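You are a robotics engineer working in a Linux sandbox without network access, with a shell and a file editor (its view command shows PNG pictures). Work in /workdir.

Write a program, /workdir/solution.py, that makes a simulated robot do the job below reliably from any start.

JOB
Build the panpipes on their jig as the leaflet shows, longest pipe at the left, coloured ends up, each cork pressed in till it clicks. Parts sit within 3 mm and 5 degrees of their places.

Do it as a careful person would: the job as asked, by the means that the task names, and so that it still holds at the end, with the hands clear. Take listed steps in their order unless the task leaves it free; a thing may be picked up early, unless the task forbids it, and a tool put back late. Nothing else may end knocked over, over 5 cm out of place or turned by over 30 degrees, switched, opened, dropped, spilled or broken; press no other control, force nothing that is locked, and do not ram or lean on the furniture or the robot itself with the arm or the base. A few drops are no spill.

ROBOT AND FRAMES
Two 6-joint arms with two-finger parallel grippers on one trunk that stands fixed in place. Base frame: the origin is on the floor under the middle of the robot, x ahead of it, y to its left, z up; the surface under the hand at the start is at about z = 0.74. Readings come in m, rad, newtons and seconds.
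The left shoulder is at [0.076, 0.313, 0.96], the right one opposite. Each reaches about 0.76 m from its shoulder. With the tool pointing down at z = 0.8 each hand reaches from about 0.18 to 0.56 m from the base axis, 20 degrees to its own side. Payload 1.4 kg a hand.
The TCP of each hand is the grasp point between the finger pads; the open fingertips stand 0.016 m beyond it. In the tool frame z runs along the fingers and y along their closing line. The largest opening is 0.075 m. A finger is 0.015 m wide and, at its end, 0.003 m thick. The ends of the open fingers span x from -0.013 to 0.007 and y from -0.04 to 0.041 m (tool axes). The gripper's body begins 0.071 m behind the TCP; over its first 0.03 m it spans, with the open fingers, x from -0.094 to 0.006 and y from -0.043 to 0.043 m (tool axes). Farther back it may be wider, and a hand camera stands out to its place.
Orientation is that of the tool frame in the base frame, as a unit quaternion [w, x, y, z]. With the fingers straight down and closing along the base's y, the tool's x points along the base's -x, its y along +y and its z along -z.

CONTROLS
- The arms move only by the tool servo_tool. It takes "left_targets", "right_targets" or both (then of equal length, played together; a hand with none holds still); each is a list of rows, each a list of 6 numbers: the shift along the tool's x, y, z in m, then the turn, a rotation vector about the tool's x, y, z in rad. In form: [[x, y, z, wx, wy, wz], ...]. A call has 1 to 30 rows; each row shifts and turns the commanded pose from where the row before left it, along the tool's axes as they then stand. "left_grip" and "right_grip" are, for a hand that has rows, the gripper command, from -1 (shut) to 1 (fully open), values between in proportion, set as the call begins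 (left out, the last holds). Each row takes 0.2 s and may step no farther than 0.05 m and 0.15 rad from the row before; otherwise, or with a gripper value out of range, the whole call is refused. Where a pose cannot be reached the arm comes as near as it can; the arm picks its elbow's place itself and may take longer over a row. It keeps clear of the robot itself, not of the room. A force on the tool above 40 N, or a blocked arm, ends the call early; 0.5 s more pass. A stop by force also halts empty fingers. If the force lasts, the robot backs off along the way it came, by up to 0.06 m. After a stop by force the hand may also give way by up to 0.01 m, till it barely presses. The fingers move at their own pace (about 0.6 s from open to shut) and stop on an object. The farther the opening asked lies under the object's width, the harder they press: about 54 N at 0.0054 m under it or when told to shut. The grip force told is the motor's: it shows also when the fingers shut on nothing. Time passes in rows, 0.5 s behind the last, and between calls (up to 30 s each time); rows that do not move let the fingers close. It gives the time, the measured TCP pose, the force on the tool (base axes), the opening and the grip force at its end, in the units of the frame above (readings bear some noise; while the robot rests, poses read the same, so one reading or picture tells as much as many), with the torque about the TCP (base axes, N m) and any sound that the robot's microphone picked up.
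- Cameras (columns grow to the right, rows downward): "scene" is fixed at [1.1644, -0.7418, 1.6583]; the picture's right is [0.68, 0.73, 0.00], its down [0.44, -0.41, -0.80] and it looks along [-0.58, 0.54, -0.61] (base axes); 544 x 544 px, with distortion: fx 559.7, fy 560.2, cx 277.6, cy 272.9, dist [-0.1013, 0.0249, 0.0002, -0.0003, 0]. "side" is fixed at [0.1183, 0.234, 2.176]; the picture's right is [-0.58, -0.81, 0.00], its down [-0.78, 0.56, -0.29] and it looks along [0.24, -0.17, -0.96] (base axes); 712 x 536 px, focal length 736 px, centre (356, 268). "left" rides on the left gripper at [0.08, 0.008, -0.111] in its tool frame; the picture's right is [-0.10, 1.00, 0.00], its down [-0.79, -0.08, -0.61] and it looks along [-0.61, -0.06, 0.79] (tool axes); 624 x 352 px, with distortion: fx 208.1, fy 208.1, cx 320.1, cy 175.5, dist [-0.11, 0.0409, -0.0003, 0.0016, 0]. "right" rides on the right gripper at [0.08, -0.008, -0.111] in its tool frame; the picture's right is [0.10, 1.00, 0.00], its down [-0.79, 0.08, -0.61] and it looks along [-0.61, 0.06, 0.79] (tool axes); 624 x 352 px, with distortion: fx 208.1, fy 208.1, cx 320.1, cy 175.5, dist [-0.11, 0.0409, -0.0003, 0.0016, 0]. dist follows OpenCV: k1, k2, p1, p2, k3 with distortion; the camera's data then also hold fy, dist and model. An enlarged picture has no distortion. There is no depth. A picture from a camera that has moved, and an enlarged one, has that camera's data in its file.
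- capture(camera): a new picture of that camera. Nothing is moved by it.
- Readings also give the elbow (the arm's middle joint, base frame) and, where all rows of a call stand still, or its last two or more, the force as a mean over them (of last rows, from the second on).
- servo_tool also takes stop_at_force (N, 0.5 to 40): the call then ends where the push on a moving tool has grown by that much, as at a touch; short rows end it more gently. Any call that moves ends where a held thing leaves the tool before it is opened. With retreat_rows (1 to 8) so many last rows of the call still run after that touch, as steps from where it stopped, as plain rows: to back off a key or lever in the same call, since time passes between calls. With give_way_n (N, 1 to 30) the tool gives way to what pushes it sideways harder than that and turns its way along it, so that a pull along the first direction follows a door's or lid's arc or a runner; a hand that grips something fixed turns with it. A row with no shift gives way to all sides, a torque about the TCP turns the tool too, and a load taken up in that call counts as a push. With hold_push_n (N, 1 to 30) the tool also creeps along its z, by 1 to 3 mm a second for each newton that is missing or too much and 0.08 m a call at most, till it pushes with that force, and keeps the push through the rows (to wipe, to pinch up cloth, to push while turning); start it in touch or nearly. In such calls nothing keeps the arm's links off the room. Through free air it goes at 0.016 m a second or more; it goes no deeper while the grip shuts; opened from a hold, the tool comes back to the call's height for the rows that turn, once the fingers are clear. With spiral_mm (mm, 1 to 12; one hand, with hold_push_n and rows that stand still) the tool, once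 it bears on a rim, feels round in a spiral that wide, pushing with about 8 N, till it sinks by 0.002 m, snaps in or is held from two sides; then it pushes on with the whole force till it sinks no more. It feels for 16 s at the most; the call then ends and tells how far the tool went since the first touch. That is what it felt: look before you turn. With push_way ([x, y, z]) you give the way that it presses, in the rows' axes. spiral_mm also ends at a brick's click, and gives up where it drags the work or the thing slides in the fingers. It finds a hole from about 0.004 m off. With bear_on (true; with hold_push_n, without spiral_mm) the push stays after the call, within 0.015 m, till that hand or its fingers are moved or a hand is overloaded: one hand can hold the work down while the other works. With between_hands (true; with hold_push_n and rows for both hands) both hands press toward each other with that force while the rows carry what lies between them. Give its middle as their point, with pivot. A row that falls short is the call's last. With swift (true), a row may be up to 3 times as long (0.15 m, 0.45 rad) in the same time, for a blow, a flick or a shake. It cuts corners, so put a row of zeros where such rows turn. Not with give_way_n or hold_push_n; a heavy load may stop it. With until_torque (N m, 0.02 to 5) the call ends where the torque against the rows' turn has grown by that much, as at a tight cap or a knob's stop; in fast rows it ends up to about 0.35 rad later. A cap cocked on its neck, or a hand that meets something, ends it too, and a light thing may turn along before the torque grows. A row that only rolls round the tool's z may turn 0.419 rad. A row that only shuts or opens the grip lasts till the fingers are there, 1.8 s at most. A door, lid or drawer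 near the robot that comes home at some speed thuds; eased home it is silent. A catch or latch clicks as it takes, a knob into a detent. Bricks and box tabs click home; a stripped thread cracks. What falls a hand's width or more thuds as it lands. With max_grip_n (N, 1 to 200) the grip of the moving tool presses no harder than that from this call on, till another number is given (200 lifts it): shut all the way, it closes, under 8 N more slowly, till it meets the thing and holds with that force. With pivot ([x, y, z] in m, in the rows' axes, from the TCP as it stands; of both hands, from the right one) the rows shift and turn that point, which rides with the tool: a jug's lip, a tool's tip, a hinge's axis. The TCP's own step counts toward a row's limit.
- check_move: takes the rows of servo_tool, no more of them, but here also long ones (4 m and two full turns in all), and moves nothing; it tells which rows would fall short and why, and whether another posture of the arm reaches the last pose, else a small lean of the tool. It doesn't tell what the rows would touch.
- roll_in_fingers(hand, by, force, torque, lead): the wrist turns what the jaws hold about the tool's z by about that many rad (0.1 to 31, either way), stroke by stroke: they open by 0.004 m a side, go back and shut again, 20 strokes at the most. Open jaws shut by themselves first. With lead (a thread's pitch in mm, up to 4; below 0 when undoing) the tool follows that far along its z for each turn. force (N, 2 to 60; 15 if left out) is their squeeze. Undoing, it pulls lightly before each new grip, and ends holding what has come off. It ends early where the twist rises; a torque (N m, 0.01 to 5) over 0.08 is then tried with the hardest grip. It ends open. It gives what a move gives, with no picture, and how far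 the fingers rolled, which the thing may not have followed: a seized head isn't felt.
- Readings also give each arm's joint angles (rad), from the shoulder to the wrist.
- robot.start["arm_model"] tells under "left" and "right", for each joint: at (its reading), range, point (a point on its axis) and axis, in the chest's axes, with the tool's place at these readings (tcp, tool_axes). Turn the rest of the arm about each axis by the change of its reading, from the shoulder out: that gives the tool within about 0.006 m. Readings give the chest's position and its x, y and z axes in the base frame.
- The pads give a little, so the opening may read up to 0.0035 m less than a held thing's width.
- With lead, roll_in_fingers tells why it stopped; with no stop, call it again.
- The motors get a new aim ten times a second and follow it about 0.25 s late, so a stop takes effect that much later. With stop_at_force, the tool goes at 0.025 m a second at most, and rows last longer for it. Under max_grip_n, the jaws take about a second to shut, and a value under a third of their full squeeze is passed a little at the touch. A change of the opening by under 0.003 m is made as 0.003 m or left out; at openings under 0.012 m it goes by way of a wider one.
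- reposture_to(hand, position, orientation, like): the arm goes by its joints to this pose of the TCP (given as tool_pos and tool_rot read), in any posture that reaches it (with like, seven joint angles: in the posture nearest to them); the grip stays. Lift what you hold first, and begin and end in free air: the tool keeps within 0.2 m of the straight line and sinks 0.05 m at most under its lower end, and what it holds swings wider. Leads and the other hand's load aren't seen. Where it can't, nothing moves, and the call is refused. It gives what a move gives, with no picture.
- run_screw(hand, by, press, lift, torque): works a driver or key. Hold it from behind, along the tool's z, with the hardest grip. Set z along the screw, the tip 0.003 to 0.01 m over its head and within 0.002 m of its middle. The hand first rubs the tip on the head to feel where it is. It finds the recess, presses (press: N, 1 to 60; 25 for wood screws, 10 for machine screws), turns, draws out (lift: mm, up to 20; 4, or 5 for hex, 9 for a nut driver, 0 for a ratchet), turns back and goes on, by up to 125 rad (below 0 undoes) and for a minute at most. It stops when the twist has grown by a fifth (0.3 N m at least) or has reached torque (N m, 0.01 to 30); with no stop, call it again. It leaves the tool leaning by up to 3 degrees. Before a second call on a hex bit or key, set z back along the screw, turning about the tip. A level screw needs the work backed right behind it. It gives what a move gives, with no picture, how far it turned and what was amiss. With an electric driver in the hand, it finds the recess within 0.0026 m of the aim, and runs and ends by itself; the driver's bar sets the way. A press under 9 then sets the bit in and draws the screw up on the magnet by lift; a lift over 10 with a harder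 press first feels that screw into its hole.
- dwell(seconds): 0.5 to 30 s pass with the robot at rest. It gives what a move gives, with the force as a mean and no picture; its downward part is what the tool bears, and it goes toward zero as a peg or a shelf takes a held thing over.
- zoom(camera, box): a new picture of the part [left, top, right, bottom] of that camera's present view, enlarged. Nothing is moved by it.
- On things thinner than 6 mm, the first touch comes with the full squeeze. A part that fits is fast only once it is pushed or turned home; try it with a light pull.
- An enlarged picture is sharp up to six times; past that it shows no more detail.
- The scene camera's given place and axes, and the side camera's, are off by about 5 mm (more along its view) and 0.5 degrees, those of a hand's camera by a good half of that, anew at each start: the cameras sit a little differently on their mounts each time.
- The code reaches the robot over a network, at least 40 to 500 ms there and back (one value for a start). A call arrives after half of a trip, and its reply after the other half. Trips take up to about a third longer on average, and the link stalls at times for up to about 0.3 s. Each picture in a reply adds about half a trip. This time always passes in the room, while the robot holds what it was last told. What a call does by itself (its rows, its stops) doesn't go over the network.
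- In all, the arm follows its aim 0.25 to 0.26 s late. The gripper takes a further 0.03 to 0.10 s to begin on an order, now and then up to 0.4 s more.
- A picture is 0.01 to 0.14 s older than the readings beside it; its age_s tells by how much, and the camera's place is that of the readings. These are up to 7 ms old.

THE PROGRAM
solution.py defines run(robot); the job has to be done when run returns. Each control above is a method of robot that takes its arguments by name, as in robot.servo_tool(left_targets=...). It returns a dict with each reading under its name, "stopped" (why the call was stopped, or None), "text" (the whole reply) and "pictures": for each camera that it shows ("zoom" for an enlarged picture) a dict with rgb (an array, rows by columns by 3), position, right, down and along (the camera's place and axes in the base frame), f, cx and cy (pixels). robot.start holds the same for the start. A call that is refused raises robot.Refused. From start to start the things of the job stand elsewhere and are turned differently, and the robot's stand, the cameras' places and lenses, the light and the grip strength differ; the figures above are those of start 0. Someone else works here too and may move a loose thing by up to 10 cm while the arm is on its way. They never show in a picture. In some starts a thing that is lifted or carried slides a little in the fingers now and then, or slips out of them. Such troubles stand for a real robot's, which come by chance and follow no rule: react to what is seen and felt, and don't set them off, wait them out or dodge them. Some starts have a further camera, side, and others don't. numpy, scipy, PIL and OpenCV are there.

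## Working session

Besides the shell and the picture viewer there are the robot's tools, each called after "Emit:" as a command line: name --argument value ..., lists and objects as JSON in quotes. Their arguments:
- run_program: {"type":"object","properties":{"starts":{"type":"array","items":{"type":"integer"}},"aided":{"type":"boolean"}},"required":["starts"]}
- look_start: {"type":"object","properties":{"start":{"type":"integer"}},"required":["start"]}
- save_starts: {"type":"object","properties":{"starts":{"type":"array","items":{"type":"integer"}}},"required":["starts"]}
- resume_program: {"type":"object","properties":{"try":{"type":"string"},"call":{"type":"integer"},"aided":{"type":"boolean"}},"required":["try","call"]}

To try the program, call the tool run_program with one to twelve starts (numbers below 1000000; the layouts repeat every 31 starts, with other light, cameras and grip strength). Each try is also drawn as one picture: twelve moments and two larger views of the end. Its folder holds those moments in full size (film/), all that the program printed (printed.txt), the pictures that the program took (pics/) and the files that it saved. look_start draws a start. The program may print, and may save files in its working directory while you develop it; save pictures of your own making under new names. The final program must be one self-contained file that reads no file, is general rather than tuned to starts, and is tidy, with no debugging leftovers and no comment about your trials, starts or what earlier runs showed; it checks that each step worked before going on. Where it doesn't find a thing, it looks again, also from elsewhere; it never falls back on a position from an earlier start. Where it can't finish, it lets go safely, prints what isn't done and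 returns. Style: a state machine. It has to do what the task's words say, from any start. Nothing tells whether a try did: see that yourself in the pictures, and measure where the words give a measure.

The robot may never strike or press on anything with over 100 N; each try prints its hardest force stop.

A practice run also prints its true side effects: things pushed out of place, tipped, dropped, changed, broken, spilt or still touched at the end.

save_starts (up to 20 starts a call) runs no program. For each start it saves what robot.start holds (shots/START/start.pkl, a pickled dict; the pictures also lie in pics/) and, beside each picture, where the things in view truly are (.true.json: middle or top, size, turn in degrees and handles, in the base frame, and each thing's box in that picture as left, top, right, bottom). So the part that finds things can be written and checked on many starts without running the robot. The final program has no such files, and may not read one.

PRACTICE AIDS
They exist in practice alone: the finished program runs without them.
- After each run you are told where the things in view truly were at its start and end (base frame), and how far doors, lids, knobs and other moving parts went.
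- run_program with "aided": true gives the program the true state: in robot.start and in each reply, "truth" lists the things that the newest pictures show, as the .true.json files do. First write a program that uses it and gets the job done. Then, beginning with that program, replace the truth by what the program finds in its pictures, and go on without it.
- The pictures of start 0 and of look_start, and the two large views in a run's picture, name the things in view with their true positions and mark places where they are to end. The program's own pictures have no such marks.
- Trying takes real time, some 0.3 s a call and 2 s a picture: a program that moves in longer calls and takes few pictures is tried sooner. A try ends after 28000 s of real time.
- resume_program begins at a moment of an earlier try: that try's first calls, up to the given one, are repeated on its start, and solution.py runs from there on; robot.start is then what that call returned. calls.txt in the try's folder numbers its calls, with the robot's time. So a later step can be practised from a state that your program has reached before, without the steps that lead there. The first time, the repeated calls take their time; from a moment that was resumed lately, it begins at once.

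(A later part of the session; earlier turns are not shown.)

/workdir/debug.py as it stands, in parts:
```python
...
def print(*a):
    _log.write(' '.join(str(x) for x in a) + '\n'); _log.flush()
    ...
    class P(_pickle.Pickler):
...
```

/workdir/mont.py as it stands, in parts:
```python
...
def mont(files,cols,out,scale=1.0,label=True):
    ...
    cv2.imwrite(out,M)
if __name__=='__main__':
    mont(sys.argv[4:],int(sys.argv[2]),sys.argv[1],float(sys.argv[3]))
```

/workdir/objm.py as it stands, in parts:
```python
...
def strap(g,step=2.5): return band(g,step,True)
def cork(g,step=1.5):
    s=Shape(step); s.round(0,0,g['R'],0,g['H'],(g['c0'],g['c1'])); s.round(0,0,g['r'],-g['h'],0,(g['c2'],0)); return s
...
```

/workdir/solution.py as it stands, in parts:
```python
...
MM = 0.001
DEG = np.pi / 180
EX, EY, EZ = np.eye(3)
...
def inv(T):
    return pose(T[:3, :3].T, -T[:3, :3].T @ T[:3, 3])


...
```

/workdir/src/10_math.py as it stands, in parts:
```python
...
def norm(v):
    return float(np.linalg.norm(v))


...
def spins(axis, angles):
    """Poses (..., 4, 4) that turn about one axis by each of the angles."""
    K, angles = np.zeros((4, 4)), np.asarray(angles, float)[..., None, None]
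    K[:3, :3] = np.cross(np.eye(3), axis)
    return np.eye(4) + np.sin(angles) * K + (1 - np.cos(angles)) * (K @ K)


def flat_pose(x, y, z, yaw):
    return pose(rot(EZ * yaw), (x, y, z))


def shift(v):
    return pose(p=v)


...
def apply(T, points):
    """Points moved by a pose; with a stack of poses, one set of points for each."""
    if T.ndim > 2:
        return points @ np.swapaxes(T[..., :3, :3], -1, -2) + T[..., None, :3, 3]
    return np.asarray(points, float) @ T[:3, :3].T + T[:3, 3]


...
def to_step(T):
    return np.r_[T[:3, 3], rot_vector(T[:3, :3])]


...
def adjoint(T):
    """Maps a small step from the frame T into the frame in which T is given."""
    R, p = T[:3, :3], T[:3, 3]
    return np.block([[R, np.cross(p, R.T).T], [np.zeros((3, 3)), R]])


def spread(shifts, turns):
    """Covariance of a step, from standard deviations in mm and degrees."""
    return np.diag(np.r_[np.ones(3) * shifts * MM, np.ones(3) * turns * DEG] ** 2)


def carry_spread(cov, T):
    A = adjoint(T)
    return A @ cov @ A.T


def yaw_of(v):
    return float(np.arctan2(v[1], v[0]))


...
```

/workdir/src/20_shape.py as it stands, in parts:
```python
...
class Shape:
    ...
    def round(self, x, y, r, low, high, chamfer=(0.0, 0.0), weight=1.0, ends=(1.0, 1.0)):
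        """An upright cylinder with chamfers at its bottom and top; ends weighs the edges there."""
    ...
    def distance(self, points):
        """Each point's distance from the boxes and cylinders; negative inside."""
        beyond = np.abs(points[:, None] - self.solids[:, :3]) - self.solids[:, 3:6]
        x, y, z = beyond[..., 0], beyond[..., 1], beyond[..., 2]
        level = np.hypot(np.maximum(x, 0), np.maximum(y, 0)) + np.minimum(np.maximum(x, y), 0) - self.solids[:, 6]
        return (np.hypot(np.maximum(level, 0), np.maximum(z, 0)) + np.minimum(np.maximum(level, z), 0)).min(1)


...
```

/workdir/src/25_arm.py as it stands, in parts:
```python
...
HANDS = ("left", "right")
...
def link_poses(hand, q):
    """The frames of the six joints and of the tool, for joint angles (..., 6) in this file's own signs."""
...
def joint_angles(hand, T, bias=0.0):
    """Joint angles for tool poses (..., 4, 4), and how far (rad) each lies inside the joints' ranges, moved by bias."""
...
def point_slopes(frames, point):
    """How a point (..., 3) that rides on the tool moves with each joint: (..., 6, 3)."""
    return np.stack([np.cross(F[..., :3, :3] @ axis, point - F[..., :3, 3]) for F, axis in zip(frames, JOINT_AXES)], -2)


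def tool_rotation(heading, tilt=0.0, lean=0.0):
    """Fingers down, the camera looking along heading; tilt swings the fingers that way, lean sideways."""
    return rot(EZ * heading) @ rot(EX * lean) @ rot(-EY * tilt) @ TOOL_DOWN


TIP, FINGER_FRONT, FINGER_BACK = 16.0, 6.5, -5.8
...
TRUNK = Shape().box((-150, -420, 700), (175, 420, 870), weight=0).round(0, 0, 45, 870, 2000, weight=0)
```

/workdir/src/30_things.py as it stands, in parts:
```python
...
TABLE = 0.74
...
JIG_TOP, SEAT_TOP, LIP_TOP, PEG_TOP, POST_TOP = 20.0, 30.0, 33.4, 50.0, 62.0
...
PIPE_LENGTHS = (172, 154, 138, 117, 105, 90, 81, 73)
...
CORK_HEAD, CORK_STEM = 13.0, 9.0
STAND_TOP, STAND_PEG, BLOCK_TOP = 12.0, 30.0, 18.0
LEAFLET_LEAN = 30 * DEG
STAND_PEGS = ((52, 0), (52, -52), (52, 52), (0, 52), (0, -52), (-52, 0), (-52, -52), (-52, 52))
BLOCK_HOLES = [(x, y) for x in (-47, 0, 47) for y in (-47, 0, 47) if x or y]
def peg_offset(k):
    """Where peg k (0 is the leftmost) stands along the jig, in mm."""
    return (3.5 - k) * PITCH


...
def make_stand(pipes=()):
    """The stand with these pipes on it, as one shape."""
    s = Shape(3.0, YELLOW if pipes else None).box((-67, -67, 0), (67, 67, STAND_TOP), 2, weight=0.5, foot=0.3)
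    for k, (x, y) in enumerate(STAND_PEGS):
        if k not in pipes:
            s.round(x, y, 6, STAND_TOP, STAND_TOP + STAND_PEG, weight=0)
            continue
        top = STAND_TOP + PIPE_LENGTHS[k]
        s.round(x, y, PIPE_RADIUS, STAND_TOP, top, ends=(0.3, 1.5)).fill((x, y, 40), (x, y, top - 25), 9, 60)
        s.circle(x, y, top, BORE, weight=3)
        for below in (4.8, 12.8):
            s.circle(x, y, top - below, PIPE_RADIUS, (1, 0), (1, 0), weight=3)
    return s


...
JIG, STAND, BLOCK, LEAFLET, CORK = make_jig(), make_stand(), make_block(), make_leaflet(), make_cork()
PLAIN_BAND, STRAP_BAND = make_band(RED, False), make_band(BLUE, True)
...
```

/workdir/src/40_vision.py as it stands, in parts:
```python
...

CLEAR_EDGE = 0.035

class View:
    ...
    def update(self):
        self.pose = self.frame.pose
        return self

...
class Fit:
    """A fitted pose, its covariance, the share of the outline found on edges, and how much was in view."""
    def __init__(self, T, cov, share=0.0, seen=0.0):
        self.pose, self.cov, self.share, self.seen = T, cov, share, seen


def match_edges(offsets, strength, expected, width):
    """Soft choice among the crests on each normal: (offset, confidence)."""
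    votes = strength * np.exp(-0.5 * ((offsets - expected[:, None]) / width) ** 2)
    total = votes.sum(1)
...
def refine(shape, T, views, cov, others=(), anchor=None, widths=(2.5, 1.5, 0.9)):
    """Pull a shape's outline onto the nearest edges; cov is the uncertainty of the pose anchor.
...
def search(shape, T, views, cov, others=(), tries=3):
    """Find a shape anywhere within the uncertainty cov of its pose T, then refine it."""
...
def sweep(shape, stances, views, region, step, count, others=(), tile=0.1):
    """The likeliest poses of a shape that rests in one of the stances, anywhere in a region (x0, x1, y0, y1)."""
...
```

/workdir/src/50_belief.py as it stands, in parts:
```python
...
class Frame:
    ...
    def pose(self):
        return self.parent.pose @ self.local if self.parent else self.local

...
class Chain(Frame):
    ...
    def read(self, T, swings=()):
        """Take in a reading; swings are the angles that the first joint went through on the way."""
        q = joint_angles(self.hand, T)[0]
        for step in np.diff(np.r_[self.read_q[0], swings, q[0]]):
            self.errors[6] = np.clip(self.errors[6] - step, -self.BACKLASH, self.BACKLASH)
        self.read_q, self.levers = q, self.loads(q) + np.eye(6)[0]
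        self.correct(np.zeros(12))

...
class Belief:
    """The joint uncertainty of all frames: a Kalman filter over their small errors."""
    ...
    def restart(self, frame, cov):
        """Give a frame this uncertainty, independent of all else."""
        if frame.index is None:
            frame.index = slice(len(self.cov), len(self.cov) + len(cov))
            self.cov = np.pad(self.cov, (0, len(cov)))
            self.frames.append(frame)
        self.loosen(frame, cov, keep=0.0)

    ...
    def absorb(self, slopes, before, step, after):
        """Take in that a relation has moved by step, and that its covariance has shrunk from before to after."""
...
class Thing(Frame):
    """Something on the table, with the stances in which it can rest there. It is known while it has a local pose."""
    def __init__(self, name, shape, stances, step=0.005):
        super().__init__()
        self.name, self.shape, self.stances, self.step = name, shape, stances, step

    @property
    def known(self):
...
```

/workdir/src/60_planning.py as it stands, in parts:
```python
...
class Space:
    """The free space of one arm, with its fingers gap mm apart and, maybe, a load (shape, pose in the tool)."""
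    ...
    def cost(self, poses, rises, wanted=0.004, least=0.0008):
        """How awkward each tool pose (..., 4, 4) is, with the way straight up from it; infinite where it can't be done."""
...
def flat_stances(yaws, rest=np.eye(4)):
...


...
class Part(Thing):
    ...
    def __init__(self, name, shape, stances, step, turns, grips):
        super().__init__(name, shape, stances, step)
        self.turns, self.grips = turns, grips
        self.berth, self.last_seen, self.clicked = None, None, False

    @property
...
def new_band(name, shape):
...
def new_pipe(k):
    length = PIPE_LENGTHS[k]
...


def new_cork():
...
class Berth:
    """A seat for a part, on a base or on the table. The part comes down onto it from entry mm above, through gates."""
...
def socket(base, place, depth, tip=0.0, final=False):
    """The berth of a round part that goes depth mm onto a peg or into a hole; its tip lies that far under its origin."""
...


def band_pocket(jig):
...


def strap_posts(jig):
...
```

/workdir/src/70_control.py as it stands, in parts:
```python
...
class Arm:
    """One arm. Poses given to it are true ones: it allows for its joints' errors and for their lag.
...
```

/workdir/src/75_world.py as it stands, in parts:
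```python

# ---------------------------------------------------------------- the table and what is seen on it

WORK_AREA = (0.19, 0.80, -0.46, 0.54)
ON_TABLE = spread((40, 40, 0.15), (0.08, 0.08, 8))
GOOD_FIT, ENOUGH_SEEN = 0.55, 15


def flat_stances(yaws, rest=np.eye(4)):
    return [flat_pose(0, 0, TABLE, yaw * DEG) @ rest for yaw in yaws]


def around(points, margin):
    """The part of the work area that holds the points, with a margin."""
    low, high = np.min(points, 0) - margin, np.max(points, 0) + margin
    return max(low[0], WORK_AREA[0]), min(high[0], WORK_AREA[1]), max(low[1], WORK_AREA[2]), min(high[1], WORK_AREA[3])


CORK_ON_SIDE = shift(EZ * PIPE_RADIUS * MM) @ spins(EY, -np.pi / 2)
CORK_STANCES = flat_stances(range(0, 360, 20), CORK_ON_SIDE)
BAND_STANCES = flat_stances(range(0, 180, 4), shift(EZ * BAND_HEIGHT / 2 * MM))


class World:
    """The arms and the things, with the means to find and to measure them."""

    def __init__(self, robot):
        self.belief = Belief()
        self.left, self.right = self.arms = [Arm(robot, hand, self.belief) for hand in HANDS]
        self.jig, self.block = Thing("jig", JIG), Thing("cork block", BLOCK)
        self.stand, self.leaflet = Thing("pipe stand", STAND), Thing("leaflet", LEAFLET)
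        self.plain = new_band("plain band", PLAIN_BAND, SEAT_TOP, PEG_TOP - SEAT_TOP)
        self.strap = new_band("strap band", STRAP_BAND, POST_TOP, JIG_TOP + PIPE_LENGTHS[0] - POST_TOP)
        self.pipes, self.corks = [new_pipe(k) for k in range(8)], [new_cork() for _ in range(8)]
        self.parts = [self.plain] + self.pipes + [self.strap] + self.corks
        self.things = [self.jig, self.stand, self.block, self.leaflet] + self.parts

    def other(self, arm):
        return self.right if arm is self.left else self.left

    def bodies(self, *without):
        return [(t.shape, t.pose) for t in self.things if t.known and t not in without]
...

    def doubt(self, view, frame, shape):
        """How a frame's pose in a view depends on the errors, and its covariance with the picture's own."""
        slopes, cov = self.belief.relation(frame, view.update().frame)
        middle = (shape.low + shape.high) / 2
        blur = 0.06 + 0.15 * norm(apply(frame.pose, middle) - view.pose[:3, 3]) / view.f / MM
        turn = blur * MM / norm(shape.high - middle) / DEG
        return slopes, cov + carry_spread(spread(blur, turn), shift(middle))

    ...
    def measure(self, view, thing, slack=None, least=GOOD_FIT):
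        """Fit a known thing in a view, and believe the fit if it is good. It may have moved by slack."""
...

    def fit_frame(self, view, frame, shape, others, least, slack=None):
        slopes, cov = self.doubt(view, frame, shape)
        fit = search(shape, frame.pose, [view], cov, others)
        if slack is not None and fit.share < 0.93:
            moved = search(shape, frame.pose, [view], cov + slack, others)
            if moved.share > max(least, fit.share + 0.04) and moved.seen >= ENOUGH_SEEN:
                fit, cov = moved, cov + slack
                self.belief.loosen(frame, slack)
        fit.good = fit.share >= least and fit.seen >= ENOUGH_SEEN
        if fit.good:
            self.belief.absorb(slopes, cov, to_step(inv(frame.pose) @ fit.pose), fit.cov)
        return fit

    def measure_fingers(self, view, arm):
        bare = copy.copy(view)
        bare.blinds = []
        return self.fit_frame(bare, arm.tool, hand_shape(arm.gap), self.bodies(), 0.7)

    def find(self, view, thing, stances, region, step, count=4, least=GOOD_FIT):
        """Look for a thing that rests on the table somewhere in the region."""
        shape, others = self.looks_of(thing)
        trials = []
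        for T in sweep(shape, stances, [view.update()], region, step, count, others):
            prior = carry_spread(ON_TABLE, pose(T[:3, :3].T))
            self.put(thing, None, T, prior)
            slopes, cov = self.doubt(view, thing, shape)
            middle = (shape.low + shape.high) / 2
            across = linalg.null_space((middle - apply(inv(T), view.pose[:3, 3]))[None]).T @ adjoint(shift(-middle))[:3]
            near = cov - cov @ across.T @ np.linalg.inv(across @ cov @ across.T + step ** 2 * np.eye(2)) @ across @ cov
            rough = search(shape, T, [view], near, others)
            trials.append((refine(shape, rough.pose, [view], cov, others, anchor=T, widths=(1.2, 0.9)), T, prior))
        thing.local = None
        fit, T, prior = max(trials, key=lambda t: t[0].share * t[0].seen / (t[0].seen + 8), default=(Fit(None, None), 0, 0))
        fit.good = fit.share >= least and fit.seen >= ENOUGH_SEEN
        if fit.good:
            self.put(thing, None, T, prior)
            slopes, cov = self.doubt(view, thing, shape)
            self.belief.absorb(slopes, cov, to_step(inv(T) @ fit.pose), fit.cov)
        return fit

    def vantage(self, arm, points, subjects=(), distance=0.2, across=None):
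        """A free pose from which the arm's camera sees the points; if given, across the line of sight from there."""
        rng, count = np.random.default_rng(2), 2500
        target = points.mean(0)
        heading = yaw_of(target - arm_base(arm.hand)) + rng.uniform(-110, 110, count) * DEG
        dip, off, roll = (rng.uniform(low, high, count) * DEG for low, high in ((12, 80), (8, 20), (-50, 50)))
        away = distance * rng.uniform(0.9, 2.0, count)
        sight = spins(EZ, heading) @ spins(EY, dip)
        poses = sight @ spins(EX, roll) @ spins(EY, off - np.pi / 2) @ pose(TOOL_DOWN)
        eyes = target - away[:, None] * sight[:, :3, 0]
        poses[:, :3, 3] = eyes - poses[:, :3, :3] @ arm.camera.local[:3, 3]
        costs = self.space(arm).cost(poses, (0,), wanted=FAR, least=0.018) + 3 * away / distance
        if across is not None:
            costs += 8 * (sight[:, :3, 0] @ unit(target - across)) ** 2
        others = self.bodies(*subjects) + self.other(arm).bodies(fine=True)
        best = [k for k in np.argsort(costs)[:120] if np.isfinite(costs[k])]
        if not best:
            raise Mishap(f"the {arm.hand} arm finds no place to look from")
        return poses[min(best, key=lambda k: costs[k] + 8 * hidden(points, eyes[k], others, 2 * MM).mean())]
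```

```bash
cd /workdir && export OMP_NUM_THREADS=1 && python3 - <<'E'
s=open('src/75_world.py').read()
head='''

# ---------------------------------------------------------------- the table and what is seen on it

WORK_AREA = (0.19, 0.80, -0.46, 0.54)
ON_TABLE = spread((40, 40, 0.15), (0.08, 0.08, 8))
SEATED = spread((0.35, 0.35, 0.15), (0.25, 0.25, 0.1))
GOOD_FIT, SURE_FIT, ENOUGH_SEEN = 0.55, 0.7, 15


def around(point, margin):
    """The region (x0, x1, y0, y1) round a point."""
    return point[0] - margin, point[0] + margin, point[1] - margin, point[1] + margin


def corners_of(region, height=0.0):
    return np.array(list(itertools.product(region[:2], region[2:], (TABLE, TABLE + height))))


class World:
    """The arms and the things, with the means to find and to measure them."""

    def __init__(self, robot):
        self.belief = Belief()
        self.left, self.right = self.arms = [Arm(robot, hand, self.belief) for hand in HANDS]
        self.jig = Thing("jig", JIG, flat_stances(range(-24, 25, 4)))
        self.stand = Thing("pipe stand", STAND, flat_stances(range(-88, 89, 4)))
        self.block = Thing("cork block", BLOCK, flat_stances(range(-44, 45, 4)))
        self.leaflet = Thing("leaflet", LEAFLET, flat_stances(range(-28, 29, 4), spins(EY, LEAFLET_LEAN)), 0.008)
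        self.plain, self.strap = new_band("plain band", PLAIN_BAND), new_band("strap band", STRAP_BAND)
        self.pipes, self.corks = [new_pipe(k) for k in range(8)], [new_cork() for _ in range(8)]
        self.parts = [self.plain] + self.pipes + [self.strap] + self.corks
        self.things = [self.jig, self.stand, self.block, self.leaflet] + self.parts

        pegs = [(0, peg_offset(k), JIG_TOP) for k in range(8)]
        self.stand_pegs = [socket(self.stand, (x, y, STAND_TOP), STAND_PEG) for x, y in STAND_PEGS]
        self.jig_pegs = [socket(self.jig, peg, PEG_TOP - JIG_TOP) for peg in pegs]
        self.holes = [socket(self.block, (x, y, BLOCK_TOP), CORK_STEM, CORK_STEM) for x, y in BLOCK_HOLES]
        self.mouths = [socket(pipe, (0, 0, length), CORK_STEM, CORK_STEM, True) for pipe, length in zip(self.pipes, PIPE_LENGTHS)]
        self.homes = {pipe: socket(self.jig, peg, PEG_TOP - JIG_TOP, final=True) for pipe, peg in zip(self.pipes, pegs)}
        self.homes.update({self.plain: band_pocket(self.jig), self.strap: strap_posts(self.jig)})
        for pipe, peg in zip(self.pipes, self.stand_pegs):
            self.seat(pipe, peg)

    def other(self, arm):
        return self.right if arm is self.left else self.left

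    def bodies(self, *without):
        return [(t.shape, t.pose) for t in self.things if t.known and t not in without]

    def space(self, arm, gap=None, without=(), alone=False):
        """The arm's free space as things are, or alone: with the other arm out of the way and no load."""
        bodies = self.bodies(arm.load, *without) + [(TRUNK, np.eye(4))] + ([] if alone else self.other(arm).bodies())
        carried = (arm.load.shape, arm.load.local) if arm.load and not alone else None
        return Space(arm.hand, arm.chain.q - arm.chain.read_q, bodies, arm.gap if gap is None else int(gap), carried)

    def put(self, thing, parent, local, cov):
        thing.parent, thing.local, thing.berth = parent, local, None
        self.belief.restart(thing, cov)

    def put_on_table(self, thing, T, cov=ON_TABLE):
        self.put(thing, None, T, carry_spread(cov, pose(T[:3, :3].T)))

    def seat(self, part, berth):
        self.put(part, berth.base, berth.seat, SEATED)
        part.berth = berth

    def forget(self, thing):
        if thing.known:
            thing.last_seen = thing.middle
        thing.parent = thing.local = thing.berth = None

    def is_free(self, berth):
        """Whether a peg or a hole is known and has no round part in it."""
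        return berth.base.known and not any(p.parent is berth.base and p.known and norm(p.local[:3, 3] - berth.seat[:3, 3]) < 0.008
                                            for p in self.pipes + self.corks)

    def looks_of(self, thing):
        """The shape by which a thing is seen, and the bodies that may hide it."""
        if thing is not self.stand:
            return thing.shape, self.bodies(thing)
        riders = [k for k, pipe in enumerate(self.pipes) if pipe.berth is self.stand_pegs[k]]
        return make_stand(tuple(riders)), self.bodies(thing, *[self.pipes[k] for k in riders])

'''
a=s.index('    def doubt(self')
b=s.index('    def find(self')
c=s.index('    def vantage(self')
find='''    def find(self, view, thing, region, count=4, least=GOOD_FIT):
        """Look for a thing that rests on the table somewhere in the region."""
        shape, others = self.looks_of(thing)
        middle, trials = (shape.low + shape.high) / 2, []
        for T in sweep(shape, thing.stances, [view.update()], region, thing.step, count, others):
            self.put_on_table(thing, T)
            cov = self.doubt(view, thing, shape)[1]
            across = linalg.null_space((middle - apply(inv(T), view.pose[:3, 3]))[None]).T @ adjoint(shift(-middle))[:3]
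            near = cov - cov @ across.T @ np.linalg.inv(across @ cov @ across.T + thing.step ** 2 * np.eye(2)) @ across @ cov
            rough = search(shape, T, [view], near, others)
            trials.append((refine(shape, rough.pose, [view], cov, others, anchor=T, widths=(1.2, 0.9)), T))
        thing.local = None
        fit, T = max(trials, key=lambda trial: trial[0].merit, default=(Fit(None, None), None))
        if not fit.reaches(least):
            return False
        self.put_on_table(thing, T)
        slopes, cov = self.doubt(view, thing, shape)
        self.belief.absorb(slopes, cov, to_step(inv(T) @ fit.pose), fit.cov)
        return True

    def locate(self, view, thing, region):
        """Look for a thing that isn't known: a part on the free pegs or in the free holes, and anything on the table."""
        for berth in self.holes if thing in self.corks else self.stand_pegs + self.jig_pegs if thing in self.pipes else ():
            if self.is_free(berth):
                self.seat(thing, berth)
                if self.measure(view, thing, least=SURE_FIT):
                    return True
                thing.parent = thing.local = thing.berth = None
        return self.find(view, thing, region)

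'''
mid=s[a:b]
mid=mid.replace('''        fit.good = fit.share >= least and fit.seen >= ENOUGH_SEEN
        if fit.good:
            self.belief.absorb(slopes, cov, to_step(inv(frame.pose) @ fit.pose), fit.cov)
        return fit
''','''        if fit.reaches(least):
            self.belief.absorb(slopes, cov, to_step(inv(frame.pose) @ fit.pose), fit.cov)
        return fit.reaches(least)
''').replace("if moved.share > max(least, fit.share + 0.04) and moved.seen >= ENOUGH_SEEN:","if moved.reaches(max(least, fit.share + 0.04)):").replace("self.bodies(), 0.7)","self.bodies(), SURE_FIT)")
van=s[c:].replace("rng, count = np.random.default_rng(2), 2500\n        target = points.mean(0)","count, target = 2500, points.mean(0)").replace("rng.","RANDOM.")
open('src/75_world.py','w').write(head.replace("GOOD_FIT, SURE_FIT, ENOUGH_SEEN = 0.55, 0.7, 15","GOOD_FIT, SURE_FIT = 0.55, 0.7")+mid+find+van)
def sub(f,a,b,n=1):
    s=open(f).read(); assert a in s,(f,a); open(f,'w').write(s.replace(a,b,n))
sub('src/40_vision.py','''        self.pose, self.cov, self.share, self.seen = T, cov, share, seen
''','''        self.pose, self.cov, self.share, self.seen = T, cov, share, seen
        self.merit = share * seen / (seen + 8)

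    def reaches(self, share):
        return self.share >= share and self.seen >= ENOUGH_SEEN
''')
sub('src/40_vision.py','CLEAR_EDGE = 0.035','CLEAR_EDGE, ENOUGH_SEEN = 0.035, 15')
sub('src/50_belief.py','''        self.name, self.shape, self.stances, self.step = name, shape, stances, step
''','''        self.name, self.shape, self.stances, self.step = name, shape, stances, step
        self.berth, self.last_seen = None, None
''')
sub('src/60_planning.py','''        self.turns, self.grips = turns, grips
        self.berth, self.last_seen, self.clicked = None, None, False
''','''        self.turns, self.grips, self.clicked = turns, grips, False
''')
sub('src/30_things.py','STAND_TOP, STAND_PEG, BLOCK_TOP = 12.0, 30.0, 18.0','STAND_TOP, STAND_PEG, BLOCK_TOP = 12.0, 34.0, 18.0')
sub('src/30_things.py','s.round(x, y, 6, STAND_TOP, STAND_TOP + STAND_PEG, weight=0)','s.round(x, y, 4.5, STAND_TOP, STAND_TOP + STAND_PEG, weight=0)')
E
cat > src/78_moves.py <<'E'


# ---------------------------------------------------------------- choosing moves

Move = collections.namedtuple("Move", "cost arm part hold width berth")
NO_MOVE = Move(np.inf, *[None] * 5)
PICK_PLAY, RELEASE_PLAY = 9, 6
PICK_RISES, EASY, DETOUR_PRICE = (0, 0.02, 0.045), 4.5, 2.0
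PUT_DOWN_AREA = (0.27, 0.55, -0.32, 0.36)


def cheapest(moves):
    return min(moves, key=lambda move: move.cost, default=NO_MOVE)


def handling(world, arm, part, grips, poses, rises, usable=True):
    """For each of the part's poses and each usable grip: the least cost of holding it there, and the hold that has it."""
    holds = part.turns[None] @ grips.poses[:, None]
    costs = np.full((len(poses),) + holds.shape[:2], np.inf)
    usable = np.broadcast_to(usable, len(holds))
    space = world.space(arm, grips.width + (PICK_PLAY + RELEASE_PLAY) / 2, [part], alone=True)
    costs[:, usable] = space.cost(np.array(poses)[:, None, None] @ holds[usable], rises)
    return costs.min(-1), holds[np.arange(len(holds)), costs.argmin(-1)]


def picks(world, part):
    """For each arm and kind of grip: the costs of taking the part where it is, and the holds."""
    for arm, grips in itertools.product(world.arms, part.grips):
        costs, holds = handling(world, arm, part, grips, [part.pose], part.berth.rises if part.berth else PICK_RISES)
        yield arm, grips, costs[0] + grips.prices, holds[0]


def placings(world, part, berth):
    """For each arm: the costs of putting the part into the berth, by grip."""
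    return {arm: handling(world, arm, part, part.grips[0], [berth.pose], berth.rises)[0][0] for arm in world.arms}


def spare_berths(world, part, count):
    """Free pegs for a pipe, and places on the table with room round them."""
    berths = [peg for peg in world.stand_pegs + world.jig_pegs if part in world.pipes and world.is_free(peg)]
    bodies = [(shape, inv(T)) for shape, T in world.bodies(part) + [(TRUNK, np.eye(4))]]
    for _ in range(40 * count):
        x, y, yaw = RANDOM.uniform(PUT_DOWN_AREA[::2] + (-np.pi,), PUT_DOWN_AREA[1::2] + (np.pi,))
        T = flat_pose(x, y, 0, yaw) @ part.stances[0]
        centres, radii = apply(T, part.shape.balls[:, :3]), part.shape.balls[:, 3]
        if len(berths) < count and all((shape.distance(apply(back, centres)) - radii).min() > 0.022 for shape, back in bodies):
            berths.append(Berth(None, T))
    return berths


def detour(world, part, ways, ends):
    """The best first move to a spare berth, from where the part can be put in at the costs ends."""
    best, main = NO_MOVE, part.grips[0]
    ways = [way for way in ways if np.isfinite(way[2]).any()]
    for _ in range(8 if ways else 0):
        berths = spare_berths(world, part, 24)
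        poses, rises = [berth.pose for berth in berths], max(berth.rises for berth in berths)
        onward = np.min([(handling(world, arm, part, main, poses, rises, np.isfinite(end))[0] + end + main.prices).min(1)
                         for arm, end in ends.items()], 0)
        for arm, grips, costs, holds in ways:
            total = handling(world, arm, part, grips, poses, rises, np.isfinite(costs))[0] + costs + np.minimum(onward, 30)[:, None]
            k, j = np.unravel_index(total.argmin(), total.shape)
            best = cheapest([best, Move(total[k, j] + DETOUR_PRICE, arm, part, holds[j], grips.width, berths[k])])
        if best.cost < EASY + DETOUR_PRICE:
            break
    return best


def plan_move(world, parts, berth):
    """The best move that brings one of these like parts into the berth, or on its way there."""
    ends = placings(world, parts[0], berth)
    ways = {part: list(picks(world, part)) for part in parts}
    direct = [Move((costs + ends[arm]).min(), arm, part, holds[(costs + ends[arm]).argmin()], grips.width, berth)
              for part in parts for arm, grips, costs, holds in ways[part] if grips is part.grips[0]]
    best = cheapest(direct)
    if best.cost > EASY:
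        handiest = min(parts, key=lambda part: min(way[2].min() for way in ways[part]))
        best = cheapest([best, detour(world, handiest, ways[handiest], ends)])
    return best


def plan_press(world, cork):
    """The arm, its pose on the cork and the point of its shut fingertips that press with the least leverage on the wrist."""
    stances = list(itertools.product(range(-180, 180, 10), range(-20, 21, 5), range(-5, 41, 5)))
    poses = np.array([pose(tool_rotation(heading * DEG, tilt * DEG, lean * DEG)) for heading, lean, tilt in stances])
    points = np.array([(np.interp(tilt, (-3, 3), (FINGER_BACK, FINGER_FRONT)), 0, TIP) for _, _, tilt in stances]) * MM
    top = apply(cork.pose, EZ * CORK_HEAD * MM)
    poses[:, :3, 3] = top - apply(poses, points[:, None])[:, 0]
    options = []
    for arm in world.arms:
        levers = point_slopes(link_poses(arm.hand, joint_angles(arm.hand, poses)[0]), top)[:, 3:, 2]
        costs = world.space(arm, 0, [cork], alone=True).cost(poses, (0, 0.02)) + np.linalg.norm(levers, axis=1) / 0.02
        options.append((costs.min(), arm, inv(cork.pose) @ poses[costs.argmin()], points[costs.argmin()]))
    return min(options, key=lambda option: option[0])
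E
cat > plantest.py <<'E'
from dev import *
lay=pickle.load(open('v/lay.pkl','rb'))
def lying(x,y,yaw):  # stem toward yaw
    return flat_pose(x,y,TABLE+0.009,yaw)@spins(EY,-np.pi/2)@shift([0,0,-0.002])
def desc(T):
    z=T[:3,2]; return f"h{yaw_of(np.cross(T[:3,1],EZ))/DEG:.0f}/t{np.arccos(-z[2])/DEG:.0f}"
class R: pass
def world(s):
    r=R(); r.start=pickle.load(open(f'shots/{s}/start.pkl','rb')); w=World(r)
    tr={json.dumps(t['centre']):t for c in glob.glob(f'shots/{s}/pics/*.true.json') for t in json.load(open(c))['things']}.values()
    J=lay[s]['jig']; S=lay[s]['stand']; B=lay[s]['block']
    w.put_on_table(w.jig,flat_pose(*J[:2,3],TABLE,0)); w.put_on_table(w.stand,flat_pose(*S[:2,3],TABLE,yaw_of(S[:3,0]))); w.put_on_table(w.block,flat_pose(*B[:2,3],TABLE,yaw_of(B[:3,0])))
    n=0
    for t in tr:
        if 'band' in t['name']: w.put_on_table(getattr(w,t['name'][:5]),flat_pose(*t['centre'],(t['yaw']+90)*DEG))
        if 'cork' in t['name'] and n<8:
            c=w.corks[n]; n+=1
            if t['tilt']>45: w.put_on_table(c,lying(*t['centre'][:2],t['yaw']*DEG))
            else: w.seat(c,min(w.holes,key=lambda h:norm(h.pose[:2,3]-t['centre'][:2])))
    return w,n
if __name__=='__main__':
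  order=[int(c) for c in sys.argv[3]]; corder=[int(c) for c in sys.argv[4]]
  for s in range(int(sys.argv[1]),int(sys.argv[2])):
    t0=time.time(); w,n=world(s); out=[]
    steps=[([p],w.homes[p],p.name[:6].replace(' ','')) for p in [w.plain]+[w.pipes[k] for k in order]+[w.strap]]+[(w.corks,w.mouths[k],f'c{k}') for k in (corder if n==8 else corder[:n//2]+corder[n//2-n:])]
    for parts,berth,name in steps:
        for leg in range(4):
            loose=[p for p in parts if p.known and not p.placed]
            m=plan_move(w,loose,berth)
            if not np.isfinite(m.cost):
                out.append(f'{name}:NONE@{loose[0].middle[:2]}'); w.seat(loose[0],berth); break
            if m.cost>3.5 or not m.berth.final or len(sys.argv)>5: out.append(f"{name}:{m.cost:.1f}{m.arm.hand[0]}{m.width:.0f}{desc(m.part.pose@m.hold)}"+('' if m.berth.final else '>'+(m.berth.base.name[:4] if m.berth.base else 'T')))
            if m.berth.base: w.seat(m.part,m.berth)
            else: w.put_on_table(m.part,m.berth.seat)
            if m.berth.final: break
    print(s,f'{time.time()-t0:.0f}s n={n}',' '.join(out),flush=True)
E
(python3 plantest.py 0 16 32104567 01234567 > /tmp/a.txt 2>&1 &  python3 plantest.py 16 31 32104567 01234567 > /tmp/b.txt 2>&1; wait); cat /tmp/a.txt /tmp/b.txt
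```

```text
0 1s n=6 c6:NONE@[ 0.45  -0.077] c7:NONE@[ 0.504 -0.071]
1 2s n=6 strap:3.9l27h-88/t45>T c6:3.6r22h-38/t25>T c7:4.0r22h2/t40>T
2 1s n=6 strap:NONE@[0.665 0.126] c7:NONE@[ 0.636 -0.143]
3 3s n=6 strap:5.6l3h-39/t35>T c5:3.5l22h-94/t10>T c6:3.5r22h46/t40>T c7:NONE@[ 0.572 -0.095]
4 2s n=6 c7:3.6r22h57/t25>T
5 3s n=6 strap:5.5r3h8/t45>T c6:3.5r22h-1/t0>T c7:3.5r22h28/t40>T
6 2s n=6 strap:3.2l27h-92/t35>T c6:3.5l22h17/t30>T c7:NONE@[ 0.415 -0.126]
7 2s n=6 plain:3.6l27h-56/t45>T c6:3.5r22h-2/t40>T c7:NONE@[ 0.559 -0.06 ]
8 2s n=6 plain:5.2l3h-10/t35>T c7:NONE@[0.533 0.053]
9 6s n=6 strap:35.0l3h-4/t20>T strap:32.3l27h55/t15>T strap:32.3l27h-81/t15>T strap:32.3l27h-131/t15>T c5:3.5r22h106/t15>T c6:NONE@[0.515 0.046] c7:NONE@[ 0.512 -0.14 ]
10 2s n=6 plain:5.2l3h-0/t35>T c6:3.5r22h-76/t20>T c7:6.0r18h37/t0>T
11 2s n=6 strap:3.8r27h70/t45 c5:3.5r22h24/t30>T c6:3.5l22h-74/t40>T c7:NONE@[ 0.514 -0.032]
12 2s n=6 strap:NONE@[0.611 0.076] c6:3.6r22h128/t20>T c7:5.2l22h-45/t35>T
13 2s n=6 strap:9.0r27h65/t45>T c6:3.9r18h17/t41 c7:3.8r22h92/t0>T
14 1s n=6 strap:5.5l3h3/t45>T
15 3s n=6 pipe8:2.6l18h86/t0>pipe strap:5.3r3h2/t35>T c5:3.5l22h-67/t40>T c6:4.9r22h-22/t10>T c7:NONE@[ 0.488 -0.181]
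16 2s n=6 strap:2.8l27h-72/t45>T
17 4s n=6 pipe8:3.2l18h115/t45>T strap:7.2l3h-3/t45>T c1:3.1r18h-20/t45>T c2:3.1r18h-29/t45>T c5:3.8r22h52/t10>T c6:NONE@[ 0.448 -0.1  ] c7:NONE@[ 0.569 -0.076]
18 3s n=6 plain:5.2l3h-15/t45>T strap:3.0l27h-76/t35>T c7:NONE@[ 0.598 -0.155]
19 2s n=6 c7:3.5r22h-66/t10>T
20 2s n=6 c5:3.5r18h125/t31 c6:NONE@[ 0.414 -0.068] c7:NONE@[ 0.481 -0.289]
21 2s n=6 c6:3.5r22h-13/t20>T c7:NONE@[ 0.471 -0.085]
22 1s n=6 pipe8:3.5r18h55/t75 c6:NONE@[ 0.528 -0.126] c7:NONE@[ 0.627 -0.179]
23 1s n=6 plain:NONE@[0.702 0.351] strap:4.5r27h88/t45 c7:NONE@[ 0.619 -0.115]
24 1s n=6 c7:NONE@[ 0.52  -0.106]
25 2s n=6 strap:5.3r3h11/t45>T c7:3.6r22h11/t35>T
26 1s n=6 c7:NONE@[ 0.506 -0.19 ]
27 2s n=6 strap:4.2r27h77/t45 c5:4.0l22h-85/t50>T c6:NONE@[ 0.446 -0.082] c7:NONE@[ 0.51  -0.075]
28 2s n=6 strap:5.9l3h-27/t45>T c5:3.6l22h-12/t45>T c6:NONE@[ 0.459 -0.26 ] c7:NONE@[ 0.577 -0.131]
29 2s n=6 pipe8:2.8l18h96/t15>pipe c5:3.6r22h71/t20>T c6:NONE@[ 0.443 -0.155] c7:NONE@[ 0.404 -0.249]
30 2s n=6 strap:2.9l27h61/t35>T c7:3.5r22h39/t30>T
```

```bash
cd /workdir && export OMP_NUM_THREADS=1 && cat > t.py <<'E'
from plantest import *
tiles=[]
for s in range(31):
    w,n=world(s)
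    T={c:(c.parent,c.local,c.berth) for c in w.corks if c.known}
    for c in T: c.local=None
    w.plain.local=w.strap.local=None
    for c,(p,l,b) in T.items():
        c.local=l
        ways=list(picks(w,c)); best=min(x[2].min() for x in ways)
        if best>4:
            im=np.full((200,200,3),255,np.uint8); m=c.middle
            px=lambda P:np.round(np.c_[100-(P[:,1]-m[1])*2000,100-(P[:,0]-m[0])*2000]).astype(np.int32)
            for sh,X in w.bodies():
                for so in sh.solids:
                    cs=so[:3]+(so[3:6]+[so[6],so[6],0])*list(itertools.product((-1,1),repeat=3))
                    cv2.polylines(im,[cv2.convexHull(px(apply(X,cs)))],True,(0,0,255) if sh is CORK else (0,0,0))
            cv2.putText(im,f"{s} {best:.1f} {m[0]:.2f},{m[1]:.2f} {'hole' if b else ''}",(2,12),0,0.4,(255,0,0)); cv2.rectangle(im,(0,0),(199,199),(0,160,0))
            tiles.append(im)
        c.local=None
mont(tiles,7,'v/hard.png')
E
python3 t.py
```

```text
(no output)
```

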